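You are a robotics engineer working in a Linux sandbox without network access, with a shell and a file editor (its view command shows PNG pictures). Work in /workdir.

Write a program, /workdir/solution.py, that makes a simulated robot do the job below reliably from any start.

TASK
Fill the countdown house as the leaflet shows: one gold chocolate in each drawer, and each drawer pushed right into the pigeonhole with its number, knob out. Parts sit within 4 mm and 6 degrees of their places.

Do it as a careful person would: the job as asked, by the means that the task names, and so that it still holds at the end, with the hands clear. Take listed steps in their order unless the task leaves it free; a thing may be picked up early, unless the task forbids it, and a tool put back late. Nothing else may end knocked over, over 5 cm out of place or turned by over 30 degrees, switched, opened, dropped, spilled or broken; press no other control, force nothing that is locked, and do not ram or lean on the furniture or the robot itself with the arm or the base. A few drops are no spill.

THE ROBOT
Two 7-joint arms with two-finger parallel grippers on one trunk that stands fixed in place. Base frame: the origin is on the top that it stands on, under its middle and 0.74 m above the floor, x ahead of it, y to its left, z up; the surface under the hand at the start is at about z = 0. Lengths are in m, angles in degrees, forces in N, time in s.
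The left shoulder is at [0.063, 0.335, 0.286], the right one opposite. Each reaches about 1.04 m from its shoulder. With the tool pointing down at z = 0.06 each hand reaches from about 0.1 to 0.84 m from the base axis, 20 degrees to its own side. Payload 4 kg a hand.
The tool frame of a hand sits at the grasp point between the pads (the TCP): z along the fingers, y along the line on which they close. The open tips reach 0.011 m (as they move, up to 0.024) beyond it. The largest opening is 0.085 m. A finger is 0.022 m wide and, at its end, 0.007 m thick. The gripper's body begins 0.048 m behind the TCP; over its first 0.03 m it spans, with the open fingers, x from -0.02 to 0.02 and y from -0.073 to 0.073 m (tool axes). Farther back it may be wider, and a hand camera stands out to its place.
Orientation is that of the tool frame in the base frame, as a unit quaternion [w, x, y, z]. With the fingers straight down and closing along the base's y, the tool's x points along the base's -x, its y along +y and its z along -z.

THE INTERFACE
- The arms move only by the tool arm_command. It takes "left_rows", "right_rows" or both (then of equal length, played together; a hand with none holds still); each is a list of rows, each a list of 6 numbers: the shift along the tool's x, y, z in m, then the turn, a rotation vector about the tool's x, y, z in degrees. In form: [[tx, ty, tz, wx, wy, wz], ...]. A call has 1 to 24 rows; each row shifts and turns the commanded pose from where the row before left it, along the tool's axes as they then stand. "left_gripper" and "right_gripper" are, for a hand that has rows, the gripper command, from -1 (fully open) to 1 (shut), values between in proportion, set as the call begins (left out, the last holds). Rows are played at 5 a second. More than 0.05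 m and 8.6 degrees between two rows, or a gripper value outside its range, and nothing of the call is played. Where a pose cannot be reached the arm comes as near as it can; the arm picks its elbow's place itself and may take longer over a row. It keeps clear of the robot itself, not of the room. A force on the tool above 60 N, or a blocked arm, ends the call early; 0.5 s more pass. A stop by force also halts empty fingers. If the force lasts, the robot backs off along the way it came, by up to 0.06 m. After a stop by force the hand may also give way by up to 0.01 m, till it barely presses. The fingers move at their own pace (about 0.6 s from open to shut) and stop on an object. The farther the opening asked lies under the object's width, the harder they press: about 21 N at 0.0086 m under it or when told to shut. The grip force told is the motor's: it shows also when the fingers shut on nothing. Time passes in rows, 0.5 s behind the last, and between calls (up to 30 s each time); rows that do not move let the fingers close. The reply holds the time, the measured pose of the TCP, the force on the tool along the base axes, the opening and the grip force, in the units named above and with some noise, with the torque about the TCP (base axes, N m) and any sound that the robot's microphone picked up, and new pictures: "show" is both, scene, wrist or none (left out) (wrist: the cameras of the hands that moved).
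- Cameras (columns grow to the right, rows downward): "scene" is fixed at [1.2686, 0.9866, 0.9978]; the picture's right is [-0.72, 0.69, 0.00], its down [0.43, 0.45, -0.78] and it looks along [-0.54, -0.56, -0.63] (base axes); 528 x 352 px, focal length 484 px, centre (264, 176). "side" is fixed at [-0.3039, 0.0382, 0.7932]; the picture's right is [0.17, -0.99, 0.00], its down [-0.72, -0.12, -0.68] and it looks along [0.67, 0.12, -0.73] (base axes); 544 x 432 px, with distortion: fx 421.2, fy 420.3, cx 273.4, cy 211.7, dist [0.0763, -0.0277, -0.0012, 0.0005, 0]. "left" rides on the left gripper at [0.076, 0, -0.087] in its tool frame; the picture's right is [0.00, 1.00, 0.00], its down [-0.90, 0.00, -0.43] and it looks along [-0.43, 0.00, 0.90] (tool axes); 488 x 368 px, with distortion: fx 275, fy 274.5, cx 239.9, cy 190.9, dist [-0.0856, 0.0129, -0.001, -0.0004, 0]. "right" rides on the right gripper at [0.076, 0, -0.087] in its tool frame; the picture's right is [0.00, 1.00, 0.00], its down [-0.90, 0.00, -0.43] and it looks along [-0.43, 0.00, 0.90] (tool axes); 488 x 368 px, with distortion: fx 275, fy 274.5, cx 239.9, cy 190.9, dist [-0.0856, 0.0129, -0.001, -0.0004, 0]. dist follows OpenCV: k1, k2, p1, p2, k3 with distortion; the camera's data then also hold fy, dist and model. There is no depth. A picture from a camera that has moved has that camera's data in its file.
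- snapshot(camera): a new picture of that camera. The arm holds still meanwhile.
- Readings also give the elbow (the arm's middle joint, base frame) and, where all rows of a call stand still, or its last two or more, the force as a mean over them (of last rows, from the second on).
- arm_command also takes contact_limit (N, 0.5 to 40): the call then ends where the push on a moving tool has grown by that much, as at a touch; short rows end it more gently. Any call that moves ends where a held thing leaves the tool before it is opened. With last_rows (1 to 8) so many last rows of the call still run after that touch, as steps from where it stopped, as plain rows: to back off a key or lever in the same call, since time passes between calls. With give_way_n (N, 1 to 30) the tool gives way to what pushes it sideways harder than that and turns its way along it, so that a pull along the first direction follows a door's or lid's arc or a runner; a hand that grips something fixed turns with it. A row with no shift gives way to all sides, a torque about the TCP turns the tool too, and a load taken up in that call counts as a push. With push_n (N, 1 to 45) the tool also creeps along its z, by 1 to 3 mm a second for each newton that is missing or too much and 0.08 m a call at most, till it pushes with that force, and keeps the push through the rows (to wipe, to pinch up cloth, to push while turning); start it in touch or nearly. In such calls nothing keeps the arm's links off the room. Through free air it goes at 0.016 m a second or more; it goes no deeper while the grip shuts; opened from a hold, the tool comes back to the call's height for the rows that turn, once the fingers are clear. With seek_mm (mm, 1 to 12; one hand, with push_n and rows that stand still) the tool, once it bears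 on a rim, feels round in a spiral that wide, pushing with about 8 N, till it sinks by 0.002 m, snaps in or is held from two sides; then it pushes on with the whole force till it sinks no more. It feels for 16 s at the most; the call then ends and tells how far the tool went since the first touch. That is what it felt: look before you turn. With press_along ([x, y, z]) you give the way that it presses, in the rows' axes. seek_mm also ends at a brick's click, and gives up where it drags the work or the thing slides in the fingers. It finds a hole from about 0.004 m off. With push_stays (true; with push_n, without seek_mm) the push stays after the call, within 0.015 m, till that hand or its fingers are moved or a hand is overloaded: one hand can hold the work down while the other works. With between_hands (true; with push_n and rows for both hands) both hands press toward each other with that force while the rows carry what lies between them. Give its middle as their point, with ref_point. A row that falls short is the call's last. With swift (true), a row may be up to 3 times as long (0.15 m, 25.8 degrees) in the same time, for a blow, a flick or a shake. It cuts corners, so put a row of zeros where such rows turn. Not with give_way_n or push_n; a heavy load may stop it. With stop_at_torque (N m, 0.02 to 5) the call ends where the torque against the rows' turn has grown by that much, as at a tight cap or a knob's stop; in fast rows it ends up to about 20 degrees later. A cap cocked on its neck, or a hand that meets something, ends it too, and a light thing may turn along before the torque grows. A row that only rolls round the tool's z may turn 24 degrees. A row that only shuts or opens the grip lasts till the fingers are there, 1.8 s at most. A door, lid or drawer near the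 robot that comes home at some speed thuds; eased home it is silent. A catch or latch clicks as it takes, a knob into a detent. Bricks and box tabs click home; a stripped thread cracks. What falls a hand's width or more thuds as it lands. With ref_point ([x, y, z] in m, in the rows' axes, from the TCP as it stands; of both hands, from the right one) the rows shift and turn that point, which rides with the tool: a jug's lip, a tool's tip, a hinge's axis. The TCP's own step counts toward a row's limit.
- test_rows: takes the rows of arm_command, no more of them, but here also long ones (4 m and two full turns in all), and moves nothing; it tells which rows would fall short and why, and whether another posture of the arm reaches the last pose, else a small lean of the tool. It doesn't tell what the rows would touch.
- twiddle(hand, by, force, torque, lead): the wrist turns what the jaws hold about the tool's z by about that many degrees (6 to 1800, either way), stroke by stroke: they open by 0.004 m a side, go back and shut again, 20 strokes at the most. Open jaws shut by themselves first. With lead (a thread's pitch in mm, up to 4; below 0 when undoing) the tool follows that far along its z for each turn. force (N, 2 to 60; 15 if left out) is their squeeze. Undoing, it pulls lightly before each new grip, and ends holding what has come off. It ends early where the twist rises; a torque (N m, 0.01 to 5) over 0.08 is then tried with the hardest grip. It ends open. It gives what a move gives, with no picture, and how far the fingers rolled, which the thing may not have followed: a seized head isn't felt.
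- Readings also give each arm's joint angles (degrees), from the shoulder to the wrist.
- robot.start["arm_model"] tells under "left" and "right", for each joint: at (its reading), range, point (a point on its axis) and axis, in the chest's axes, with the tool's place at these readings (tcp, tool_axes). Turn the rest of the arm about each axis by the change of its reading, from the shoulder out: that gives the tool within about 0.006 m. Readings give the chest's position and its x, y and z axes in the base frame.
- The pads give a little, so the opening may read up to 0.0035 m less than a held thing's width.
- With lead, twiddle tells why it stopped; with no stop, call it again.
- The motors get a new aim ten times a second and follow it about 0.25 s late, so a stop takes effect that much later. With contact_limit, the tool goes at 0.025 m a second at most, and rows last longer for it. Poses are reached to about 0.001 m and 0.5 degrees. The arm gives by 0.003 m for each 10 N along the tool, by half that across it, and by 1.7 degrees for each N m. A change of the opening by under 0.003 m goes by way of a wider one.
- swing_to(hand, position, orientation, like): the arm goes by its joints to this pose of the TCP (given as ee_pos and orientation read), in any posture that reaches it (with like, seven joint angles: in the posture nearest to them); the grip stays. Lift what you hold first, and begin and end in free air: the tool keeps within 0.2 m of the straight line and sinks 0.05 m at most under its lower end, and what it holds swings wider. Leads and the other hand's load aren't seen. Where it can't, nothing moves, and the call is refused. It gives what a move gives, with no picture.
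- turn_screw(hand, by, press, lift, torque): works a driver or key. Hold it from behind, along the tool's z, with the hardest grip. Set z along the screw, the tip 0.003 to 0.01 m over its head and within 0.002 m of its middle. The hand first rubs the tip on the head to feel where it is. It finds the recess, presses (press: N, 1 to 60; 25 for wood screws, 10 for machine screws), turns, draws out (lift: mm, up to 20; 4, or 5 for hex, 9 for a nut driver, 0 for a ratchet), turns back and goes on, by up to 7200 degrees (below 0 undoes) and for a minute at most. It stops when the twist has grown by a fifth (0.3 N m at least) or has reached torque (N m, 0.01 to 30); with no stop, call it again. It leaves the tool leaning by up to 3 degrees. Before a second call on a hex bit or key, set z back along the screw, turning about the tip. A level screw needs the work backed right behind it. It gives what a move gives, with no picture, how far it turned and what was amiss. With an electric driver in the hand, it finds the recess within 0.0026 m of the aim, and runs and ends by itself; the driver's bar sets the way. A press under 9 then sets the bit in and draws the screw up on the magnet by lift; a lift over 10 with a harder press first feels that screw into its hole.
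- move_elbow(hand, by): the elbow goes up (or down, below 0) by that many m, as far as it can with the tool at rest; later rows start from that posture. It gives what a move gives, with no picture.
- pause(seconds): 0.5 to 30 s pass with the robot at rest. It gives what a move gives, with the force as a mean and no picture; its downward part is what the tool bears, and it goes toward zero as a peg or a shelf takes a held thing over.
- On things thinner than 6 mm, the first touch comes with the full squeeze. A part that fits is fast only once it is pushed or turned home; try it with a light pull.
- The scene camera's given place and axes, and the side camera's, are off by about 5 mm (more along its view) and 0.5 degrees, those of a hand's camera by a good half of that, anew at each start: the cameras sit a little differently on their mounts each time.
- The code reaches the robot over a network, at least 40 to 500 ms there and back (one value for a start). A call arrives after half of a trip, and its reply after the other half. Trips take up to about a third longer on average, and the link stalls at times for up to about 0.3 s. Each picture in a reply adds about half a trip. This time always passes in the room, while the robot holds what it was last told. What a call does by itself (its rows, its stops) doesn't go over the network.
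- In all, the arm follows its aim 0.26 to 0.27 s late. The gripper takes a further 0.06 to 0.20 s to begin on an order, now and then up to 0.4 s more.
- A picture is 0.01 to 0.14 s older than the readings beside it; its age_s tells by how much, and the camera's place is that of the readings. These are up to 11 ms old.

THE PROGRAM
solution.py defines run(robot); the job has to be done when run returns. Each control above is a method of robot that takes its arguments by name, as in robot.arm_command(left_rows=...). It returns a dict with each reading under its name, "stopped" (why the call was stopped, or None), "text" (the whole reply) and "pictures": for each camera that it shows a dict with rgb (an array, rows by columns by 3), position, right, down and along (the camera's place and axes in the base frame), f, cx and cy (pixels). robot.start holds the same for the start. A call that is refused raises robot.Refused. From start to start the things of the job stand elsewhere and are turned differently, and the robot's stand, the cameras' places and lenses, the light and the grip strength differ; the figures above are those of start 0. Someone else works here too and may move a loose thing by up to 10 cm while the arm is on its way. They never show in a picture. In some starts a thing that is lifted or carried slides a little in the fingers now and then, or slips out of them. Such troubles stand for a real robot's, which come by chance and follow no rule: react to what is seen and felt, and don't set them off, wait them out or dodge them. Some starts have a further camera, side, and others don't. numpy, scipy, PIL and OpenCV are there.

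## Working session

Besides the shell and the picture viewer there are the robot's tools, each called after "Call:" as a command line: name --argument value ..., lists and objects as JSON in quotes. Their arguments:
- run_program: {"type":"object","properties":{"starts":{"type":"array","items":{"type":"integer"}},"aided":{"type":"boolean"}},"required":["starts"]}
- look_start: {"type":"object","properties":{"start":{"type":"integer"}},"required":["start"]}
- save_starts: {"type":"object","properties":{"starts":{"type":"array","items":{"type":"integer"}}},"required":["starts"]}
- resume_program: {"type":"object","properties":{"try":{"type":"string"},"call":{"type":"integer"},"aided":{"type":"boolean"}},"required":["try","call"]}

Start 0 reads:
time_s: 0.0
left_ee_pos: [0.4181, 0.4579, 0.3355]
left_orientation: [0.0, 0.0, 1.0, 0.0]
left_force: [-0.3, -0.4, -0.3]
left_moment: [-0.04, -0.01, -0.01]
left_opening: 0.0853
left_grip_force: 0.0
left_joint angles: [27.7, 13.8, 60.9, 92.0, -12.2, 81.4, -145.7]
left_elbow: [0.1575, 0.2885, 0.6916]
right_ee_pos: [0.3759, -0.0106, 0.3368]
right_orientation: [0.0, 0.0, 1.0, 0.0]
right_force: [-0.1, 0.1, -0.2]
right_moment: [0.01, -0.03, -0.05]
right_opening: 0.0852
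right_grip_force: 0.0
right_joint angles: [45.4, 19.0, 0.4, 77.8, -0.1, 83.2, 135.0]
right_elbow: [0.1585, -0.2372, 0.6857]
chest position: [0.0001, -0.0001, 0.2859]
chest axes: [[1.0, -0.0004, 0.0], [0.0004, 1.0, 0.0], [0.0, 0.0, 1.0]]
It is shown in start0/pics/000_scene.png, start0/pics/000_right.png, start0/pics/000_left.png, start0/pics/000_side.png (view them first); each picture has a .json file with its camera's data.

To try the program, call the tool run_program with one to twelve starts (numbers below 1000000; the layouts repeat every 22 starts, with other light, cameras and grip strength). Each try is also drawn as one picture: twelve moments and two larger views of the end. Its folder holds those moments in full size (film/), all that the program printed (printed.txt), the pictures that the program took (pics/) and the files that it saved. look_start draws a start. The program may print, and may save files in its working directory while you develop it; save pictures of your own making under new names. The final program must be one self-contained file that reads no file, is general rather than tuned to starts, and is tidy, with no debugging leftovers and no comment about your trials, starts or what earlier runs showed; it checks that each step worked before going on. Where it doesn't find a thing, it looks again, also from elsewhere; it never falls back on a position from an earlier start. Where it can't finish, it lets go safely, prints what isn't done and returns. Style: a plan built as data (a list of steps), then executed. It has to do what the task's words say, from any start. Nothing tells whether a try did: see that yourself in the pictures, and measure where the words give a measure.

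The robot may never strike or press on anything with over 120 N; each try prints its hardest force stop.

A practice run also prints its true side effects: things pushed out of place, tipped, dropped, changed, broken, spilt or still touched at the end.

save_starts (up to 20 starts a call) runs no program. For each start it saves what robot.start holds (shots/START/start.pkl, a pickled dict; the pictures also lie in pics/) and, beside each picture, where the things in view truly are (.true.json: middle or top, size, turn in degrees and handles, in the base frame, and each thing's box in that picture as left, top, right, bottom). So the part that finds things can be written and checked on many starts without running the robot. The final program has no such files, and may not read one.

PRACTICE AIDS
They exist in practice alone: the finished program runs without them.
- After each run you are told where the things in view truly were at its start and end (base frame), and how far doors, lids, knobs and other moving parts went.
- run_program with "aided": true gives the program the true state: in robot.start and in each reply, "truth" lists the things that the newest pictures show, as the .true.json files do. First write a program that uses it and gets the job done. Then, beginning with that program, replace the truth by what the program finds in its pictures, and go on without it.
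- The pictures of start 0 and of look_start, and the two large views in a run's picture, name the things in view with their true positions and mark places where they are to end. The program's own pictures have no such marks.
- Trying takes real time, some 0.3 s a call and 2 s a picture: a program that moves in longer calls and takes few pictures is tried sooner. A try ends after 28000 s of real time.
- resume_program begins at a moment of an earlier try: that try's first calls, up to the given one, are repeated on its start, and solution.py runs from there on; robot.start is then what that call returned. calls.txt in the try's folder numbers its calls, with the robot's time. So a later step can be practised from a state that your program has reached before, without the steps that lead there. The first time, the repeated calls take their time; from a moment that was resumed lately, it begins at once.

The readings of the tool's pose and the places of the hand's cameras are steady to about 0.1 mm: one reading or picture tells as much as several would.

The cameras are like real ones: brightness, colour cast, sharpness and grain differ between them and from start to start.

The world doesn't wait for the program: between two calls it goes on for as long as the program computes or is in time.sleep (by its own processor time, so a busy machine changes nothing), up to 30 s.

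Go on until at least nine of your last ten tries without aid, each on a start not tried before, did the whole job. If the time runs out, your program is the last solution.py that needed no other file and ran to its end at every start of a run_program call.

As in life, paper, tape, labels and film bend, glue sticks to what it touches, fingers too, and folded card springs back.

```bash
cd /workdir; ls -laR . | head -50; cat start0/pics/*.json; nproc; free -g; python3 -c "import cv2, scipy, numpy; print(cv2.__version__, scipy.__version__, numpy.__version__)"; pip list 2>/dev/null
```

```text
.:
total 16
drwxr-xr-x  4 agent agent 4096 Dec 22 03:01 .
drwxr-xr-x 22 root  root  4096 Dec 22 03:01 ..
drwxr-xr-x  2 agent agent 4096 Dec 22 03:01 pics
drwxr-xr-x  3 agent agent 4096 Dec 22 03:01 start0

./pics:
total 8
drwxr-xr-x 2 agent agent 4096 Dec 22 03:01 .
drwxr-xr-x 4 agent agent 4096 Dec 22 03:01 ..

./start0:
total 12
drwxr-xr-x 3 agent agent 4096 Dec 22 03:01 .
drwxr-xr-x 4 agent agent 4096 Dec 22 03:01 ..
drwxr-xr-x 2 agent agent 4096 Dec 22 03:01 pics

./start0/pics:
total 1096
drwxr-xr-x 2 agent agent   4096 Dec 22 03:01 .
drwxr-xr-x 3 agent agent   4096 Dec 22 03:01 ..
-rw-r--r-- 1 agent agent    274 Jan  1  1970 000_left.json
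-rw-r--r-- 1 agent agent 229364 Jan  1  1970 000_left.png
-rw-r--r-- 1 agent agent    275 Jan  1  1970 000_right.json
-rw-r--r-- 1 agent agent 219303 Jan  1  1970 000_right.png
-rw-r--r-- 1 agent agent    197 Jan  1  1970 000_scene.json
-rw-r--r-- 1 agent agent 299909 Jan  1  1970 000_scene.png
-rw-r--r-- 1 agent agent    277 Jan  1  1970 000_side.json
-rw-r--r-- 1 agent agent 343845 Jan  1  1970 000_side.png
{"position": [0.3417, 0.4589, 0.4211], "right": [0.001, 1.0, 0.0001], "down": [0.9021, -0.0009, 0.4314], "along": [0.4314, -0.0004, -0.9021], "f": 275.0, "cx": 239.9, "cy": 190.9, "fy": 274.5, "dist": [-0.0856, 0.0129, -0.001, -0.0004, 0], "model": "radial", "age_s": 0.091}{"position": [0.3009, -0.0115, 0.4238], "right": [0.0011, 1.0, 0.0007], "down": [0.9023, -0.0013, 0.4311], "along": [0.4311, 0.0001, -0.9023], "f": 275.0, "cx": 239.9, "cy": 190.9, "fy": 274.5, "dist": [-0.0856, 0.0129, -0.001, -0.0004, 0], "model": "radial", "age_s": 0.081}{"position": [1.2686, 0.9866, 0.9978], "right": [-0.7233, 0.6905, 0.0], "down": [0.4328, 0.4534, -0.7791], "along": [-0.538, -0.5636, -0.6268], "f": 483.6, "cx": 264.0, "cy": 176.0, "age_s": 0.107}{"position": [-0.3039, 0.0382, 0.7932], "right": [0.1702, -0.9854, 0.0], "down": [-0.7182, -0.124, -0.6847], "along": [0.6747, 0.1165, -0.7288], "f": 421.2, "cx": 273.4, "cy": 211.7, "fy": 420.3, "dist": [0.0763, -0.0277, -0.0012, 0.0005, 0], "model": "radial", "age_s": 0.092}2
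               total        used        free      shared  buff/cache   available
Mem:               3           0           3           0           0           3
Swap:              0           0           0
4.12.0 1.16.1 2.3.5
```

View /workdir/start0/pics/000_scene.png

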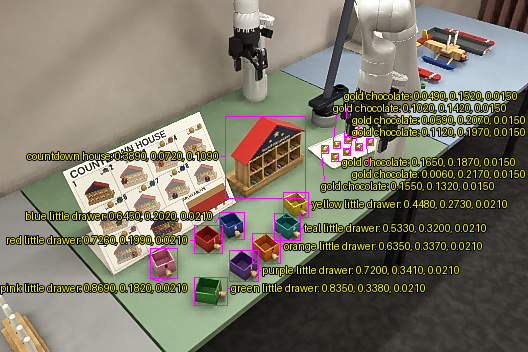

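View /workdir/start0/pics/000_right.png

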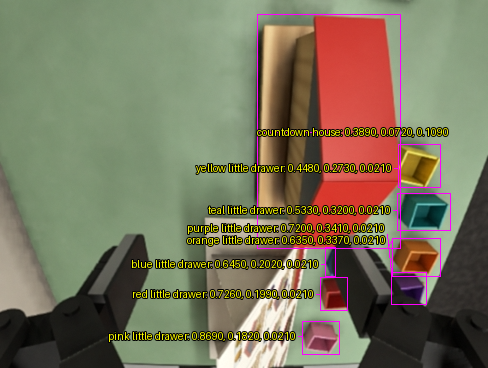

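View /workdir/start0/pics/000_left.png

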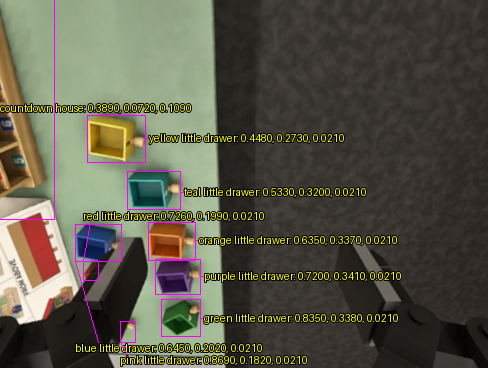

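View /workdir/start0/pics/000_side.png

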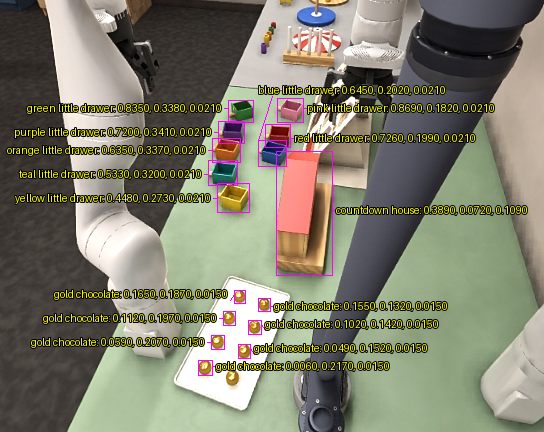

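Call:
save_starts --starts '[0,1,2,3,4,5,6,7,8,9,10,11,12,13,14,15,16,17,18,19]'

```text
shots/0: start.pkl, pics/000_scene.true.json, pics/000_right.true.json, pics/000_left.true.json, pics/000_side.true.json
shots/1: start.pkl, pics/000_scene.true.json, pics/000_right.true.json, pics/000_left.true.json, pics/000_side.true.json
shots/2: start.pkl, pics/000_scene.true.json, pics/000_right.true.json, pics/000_left.true.json, pics/000_side.true.json
shots/3: start.pkl, pics/000_scene.true.json, pics/000_right.true.json, pics/000_left.true.json, pics/000_side.true.json
shots/4: start.pkl, pics/000_scene.true.json, pics/000_right.true.json, pics/000_left.true.json, pics/000_side.true.json
shots/5: start.pkl, pics/000_scene.true.json, pics/000_right.true.json, pics/000_left.true.json, pics/000_side.true.json
shots/6: start.pkl, pics/000_scene.true.json, pics/000_right.true.json, pics/000_left.true.json, pics/000_side.true.json
shots/7: start.pkl, pics/000_scene.true.json, pics/000_right.true.json, pics/000_left.true.json, pics/000_side.true.json
shots/8: start.pkl, pics/000_scene.true.json, pics/000_right.true.json, pics/000_left.true.json, pics/000_side.true.json
shots/9: start.pkl, pics/000_scene.true.json, pics/000_right.true.json, pics/000_left.true.json, pics/000_side.true.json
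shots/10: start.pkl, pics/000_scene.true.json, pics/000_right.true.json, pics/000_left.true.json, pics/000_side.true.json
shots/11: start.pkl, pics/000_scene.true.json, pics/000_right.true.json, pics/000_left.true.json, pics/000_side.true.json
shots/12: start.pkl, pics/000_scene.true.json, pics/000_right.true.json, pics/000_left.true.json, pics/000_side.true.json
shots/13: start.pkl, pics/000_scene.true.json, pics/000_right.true.json, pics/000_left.true.json, pics/000_side.true.json
shots/14: start.pkl, pics/000_scene.true.json, pics/000_right.true.json, pics/000_left.true.json, pics/000_side.true.json
shots/15: start.pkl, pics/000_scene.true.json, pics/000_right.true.json, pics/000_left.true.json, pics/000_side.true.json
shots/16: start.pkl, pics/000_scene.true.json, pics/000_right.true.json, pics/000_left.true.json, pics/000_side.true.json
shots/17: start.pkl, pics/000_scene.true.json, pics/000_right.true.json, pics/000_left.true.json, pics/000_side.true.json
shots/18: start.pkl, pics/000_scene.true.json, pics/000_right.true.json, pics/000_left.true.json, pics/000_side.true.json
shots/19: start.pkl, pics/000_scene.true.json, pics/000_right.true.json, pics/000_left.true.json, pics/000_side.true.json
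```

Call:
save_starts --starts '[20,21,22,23,24,25,44,45]'

```text
shots/20: start.pkl, pics/000_scene.true.json, pics/000_right.true.json, pics/000_left.true.json, pics/000_side.true.json
shots/21: start.pkl, pics/000_scene.true.json, pics/000_right.true.json, pics/000_left.true.json, pics/000_side.true.json
shots/22: start.pkl, pics/000_scene.true.json, pics/000_right.true.json, pics/000_left.true.json, pics/000_side.true.json
shots/23: start.pkl, pics/000_scene.true.json, pics/000_right.true.json, pics/000_left.true.json, pics/000_side.true.json
shots/24: start.pkl, pics/000_scene.true.json, pics/000_right.true.json, pics/000_left.true.json, pics/000_side.true.json
shots/25: start.pkl, pics/000_scene.true.json, pics/000_right.true.json, pics/000_left.true.json, pics/000_side.true.json
shots/44: start.pkl, pics/000_scene.true.json, pics/000_right.true.json, pics/000_left.true.json, pics/000_side.true.json
shots/45: start.pkl, pics/000_scene.true.json, pics/000_right.true.json, pics/000_left.true.json, pics/000_side.true.json
```

```bash
cd /workdir; ls shots/0 shots/0/pics shots/1/pics; cat shots/0/pics/000_scene.true.json; echo; python3 -c "
import pickle,pprint,numpy as np
s=pickle.load(open('shots/0/start.pkl','rb'))
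for k,v in s.items():
    if k=='pictures':
        for c,p in v.items(): print(c,{kk:(vv.shape if hasattr(vv,'shape') else vv) for kk,vv in p.items()})
    else: print(k,v)
"
```

```text
shots/0:
pics
start.pkl

shots/0/pics:
000_left.json
000_left.png
000_left.true.json
000_right.json
000_right.png
000_right.true.json
000_scene.json
000_scene.png
000_scene.true.json
000_side.json
000_side.png
000_side.true.json

shots/1/pics:
000_left.json
000_left.png
000_left.true.json
000_right.json
000_right.png
000_right.true.json
000_scene.json
000_scene.png
000_scene.true.json
000_side.json
000_side.png
000_side.true.json
{"time_s": 0.0, "things": [{"name": "countdown house", "centre": [0.389, 0.072, 0.109], "size": [0.268, 0.107, 0.218], "yaw": -180.0, "tilt": 0, "foot_top_z": [0.0, 0.218], "box": [225, 116, 305, 198]}, {"name": "red little drawer", "centre": [0.726, 0.199, 0.021], "size": [0.05, 0.075, 0.042], "yaw": -177.0, "tilt": 0, "foot_top_z": [0.0, 0.042], "box": [194, 225, 222, 253]}, {"name": "gold chocolate", "centre": [0.165, 0.187, 0.015], "size": [0.024, 0.024, 0.021], "yaw": 169.0, "tilt": 0, "foot_top_z": [0.004, 0.025], "box": [331, 153, 338, 161]}, {"name": "orange little drawer", "centre": [0.635, 0.337, 0.021], "size": [0.05, 0.075, 0.042], "yaw": 175.0, "tilt": 0, "foot_top_z": [0.0, 0.042], "box": [252, 233, 280, 263]}, {"name": "gold chocolate", "centre": [0.112, 0.197, 0.015], "size": [0.024, 0.024, 0.021], "yaw": -151.0, "tilt": 0, "foot_top_z": [0.004, 0.025], "box": [343, 148, 350, 155]}, {"name": "yellow little drawer", "centre": [0.448, 0.273, 0.021], "size": [0.05, 0.075, 0.042], "yaw": 168.0, "tilt": 0, "foot_top_z": [0.0, 0.042], "box": [283, 192, 308, 217]}, {"name": "gold chocolate", "centre": [0.059, 0.207, 0.015], "size": [0.024, 0.024, 0.021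], "yaw": -111.0, "tilt": 0, "foot_top_z": [0.004, 0.025], "box": [355, 143, 362, 150]}, {"name": "green little drawer", "centre": [0.835, 0.338, 0.021], "size": [0.05, 0.075, 0.042], "yaw": -145.0, "tilt": 0, "foot_top_z": [0.0, 0.042], "box": [194, 277, 227, 305]}, {"name": "gold chocolate", "centre": [0.006, 0.217, 0.015], "size": [0.024, 0.024, 0.021], "yaw": -71.0, "tilt": 0, "foot_top_z": [0.004, 0.025], "box": [366, 138, 373, 145]}, {"name": "teal little drawer", "centre": [0.533, 0.32, 0.021], "size": [0.05, 0.075, 0.042], "yaw": 180.0, "tilt": 0, "foot_top_z": [0.0, 0.042], "box": [274, 213, 300, 240]}, {"name": "gold chocolate", "centre": [0.155, 0.132, 0.015], "size": [0.024, 0.024, 0.021], "yaw": -31.0, "tilt": 0, "foot_top_z": [0.004, 0.025], "box": [321, 145, 328, 153]}, {"name": "blue little drawer", "centre": [0.645, 0.202, 0.021], "size": [0.05, 0.075, 0.042], "yaw": 167.0, "tilt": 0, "foot_top_z": [0.0, 0.042], "box": [219, 212, 244, 239]}, {"name": "gold chocolate", "centre": [0.102, 0.142, 0.015], "size": [0.024, 0.024, 0.021], "yaw": 9.0, "tilt": 0, "foot_top_z": [0.004, 0.025], "box": [333, 141, 340, 148]}, {"name": "purple little drawer", "centre": [0.72, 0.341, 0.021], "size": [0.05, 0.075, 0.042], "yaw": -174.0, "tilt": 0, "foot_top_z": [0.0, 0.042], "box": [229, 250, 258, 281]}, {"name": "gold chocolate", "centre": [0.049, 0.152, 0.015], "size": [0.024, 0.024, 0.021], "yaw": 49.0, "tilt": 0, "foot_top_z": [0.004, 0.025], "box": [344, 136, 351, 143]}, {"name": "pink little drawer", "centre": [0.869, 0.182, 0.021], "size": [0.05, 0.075, 0.042], "yaw": 166.0, "tilt": 0, "foot_top_z": [0.0, 0.042], "box": [150, 248, 177, 278]}]}
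stopped None
text time_s: 0.0
left_ee_pos: [0.4181, 0.4579, 0.3355]
left_orientation: [0.0, 0.0, 1.0, 0.0]
left_force: [-0.3, -0.4, -0.3]
left_moment: [-0.04, -0.01, -0.01]
left_opening: 0.0853
left_grip_force: 0.0
left_joint angles: [27.7, 13.8, 60.9, 92.0, -12.2, 81.4, -145.7]
left_elbow: [0.1575, 0.2885, 0.6916]
right_ee_pos: [0.3759, -0.0106, 0.3368]
right_orientation: [0.0, 0.0, 1.0, 0.0]
right_force: [-0.1, 0.1, -0.2]
right_moment: [0.01, -0.03, -0.05]
right_opening: 0.0852
right_grip_force: 0.0
right_joint angles: [45.4, 19.0, 0.4, 77.8, -0.1, 83.2, 135.0]
right_elbow: [0.1585, -0.2372, 0.6857]
chest position: [0.0001, -0.0001, 0.2859]
chest axes: [[1.0, -0.0004, 0.0], [0.0004, 1.0, 0.0], [0.0, 0.0, 1.0]]
time_s 0.0
left_ee_pos [0.4181, 0.4579, 0.3355]
left_orientation [0.0, 0.0, 1.0, 0.0]
left_force [-0.3, -0.4, -0.3]
left_moment [-0.04, -0.01, -0.01]
left_opening 0.0853
left_grip_force 0.0
left_joint angles [27.7, 13.8, 60.9, 92.0, -12.2, 81.4, -145.7]
left_elbow [0.1575, 0.2885, 0.6916]
right_ee_pos [0.3759, -0.0106, 0.3368]
right_orientation [0.0, 0.0, 1.0, 0.0]
right_force [-0.1, 0.1, -0.2]
right_moment [0.01, -0.03, -0.05]
right_opening 0.0852
right_grip_force 0.0
right_joint angles [45.4, 19.0, 0.4, 77.8, -0.1, 83.2, 135.0]
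right_elbow [0.1585, -0.2372, 0.6857]
chest position [0.0001, -0.0001, 0.2859]
chest axes [[1.0, -0.0004, 0.0], [0.0004, 1.0, 0.0], [0.0, 0.0, 1.0]]
scene {'position': (3,), 'right': (3,), 'down': (3,), 'along': (3,), 'f': 483.6, 'cx': 264.0, 'cy': 176.0, 'age_s': 0.107, 'rgb': (352, 528, 3)}
right {'position': (3,), 'right': (3,), 'down': (3,), 'along': (3,), 'f': 275.0, 'cx': 239.9, 'cy': 190.9, 'fy': 274.5, 'dist': (5,), 'model': 'radial', 'age_s': 0.081, 'rgb': (368, 488, 3)}
left {'position': (3,), 'right': (3,), 'down': (3,), 'along': (3,), 'f': 275.0, 'cx': 239.9, 'cy': 190.9, 'fy': 274.5, 'dist': (5,), 'model': 'radial', 'age_s': 0.091, 'rgb': (368, 488, 3)}
side {'position': (3,), 'right': (3,), 'down': (3,), 'along': (3,), 'f': 421.2, 'cx': 273.4, 'cy': 211.7, 'fy': 420.3, 'dist': (5,), 'model': 'radial', 'age_s': 0.092, 'rgb': (432, 544, 3)}
arm_model {'left': {'at': [27.75, 13.76, 60.93, 91.97, -12.16, 81.44, -145.67], 'range': [[-175.0, 175.0], [-126.0, 126.0], [-175.0, 175.0], [2.0, 145.0], [-175.0, 175.0], [-117.0, 117.0], [-175.0, 175.0]], 'point': [[0.06, 0.33, -0.1283], [0.0625, 0.3348, 0.0], [0.1098, 0.3171, 0.2044], [0.1574, 0.2885, 0.4074], [0.331, 0.3995, 0.375], [0.4176, 0.4583, 0.3593], [0.4177, 0.4582, 0.1918]], 'axis': [[0.0, 0.0, -1.0], [0.4655, 0.885, 0.0], [0.2105, -0.1108, 0.9713], [-0.5252, 0.8252, 0.2079], [0.8168, 0.5574, -0.1489], [-0.5637, 0.826, -0.0003], [0.0001, -0.0003, -1.0]], 'slides': [False, False, False, False, False, False, False], 'tcp': [0.4178, 0.4581, 0.0498], 'tool_axes': [[-1.0, 0.0004, -0.0001], [0.0004, 1.0, -0.0003], [0.0001, -0.0003, -1.0]]}, 'right': {'at': [45.42, 19.02, 0.41, 77.77, -0.14, 83.2, 134.96], 'range': [[-175.0, 175.0], [-126.0, 126.0], [-175.0, 175.0], [2.0, 145.0], [-175.0, 175.0], [-117.0, 117.0], [-175.0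, 175.0]], 'point': [[0.06, -0.33, -0.1283], [0.0638, -0.3338, 0.0], [0.1165, -0.2894, 0.1989], [0.1601, -0.236, 0.3978], [0.3019, -0.0851, 0.3731], [0.3761, -0.0106, 0.3606], [0.376, -0.0105, 0.1932]], 'axis': [[0.0, 0.0, 1.0], [-0.7123, 0.7019, 0.0], [-0.2288, -0.2322, -0.9454], [-0.7076, 0.7067, -0.0023], [-0.7019, -0.7024, 0.1182], [-0.7074, 0.7069, 0.0001], [-0.0001, -0.0002, 1.0]], 'slides': [False, False, False, False, False, False, False], 'tcp': [0.376, -0.0104, 0.0511], 'tool_axes': [[-1.0, 0.0004, -0.0001], [0.0004, 1.0, 0.0002], [0.0001, 0.0002, -1.0]]}}
```

```bash
cd /workdir; mkdir -p dev; cat > dev/mont.py <<'E'
import sys,cv2,numpy as np
def mont(ims,cols,scale=1):
    h=max(i.shape[0] for i in ims);w=max(i.shape[1] for i in ims)
    rows=(len(ims)+cols-1)//cols
    M=np.zeros((rows*h,cols*w,3),np.uint8)
    for k,i in enumerate(ims):
        M[k//cols*h:k//cols*h+i.shape[0],k%cols*w:k%cols*w+i.shape[1]]=i
    if scale!=1: M=cv2.resize(M,None,fx=scale,fy=scale,interpolation=cv2.INTER_CUBIC if scale>1 else cv2.INTER_AREA)
    return M
if __name__=='__main__':
    out,cols,sc=sys.argv[1],int(sys.argv[2]),float(sys.argv[3])
    cv2.imwrite(out,mont([cv2.imread(f) for f in sys.argv[4:]],cols,sc))
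E
python3 dev/mont.py dev/a.png 3 1 shots/{0,1,2,3,4,5,6,7,8,9,10,11}/pics/000_scene.png;python3 dev/mont.py dev/b.png 3 1 shots/{12,13,14,15,16,17,18,19,20,21,22,23}/pics/000_scene.png; python3 dev/mont.py dev/c.png 1 3 shots/0/pics/000_scene.png
```

```text
(no output)
```

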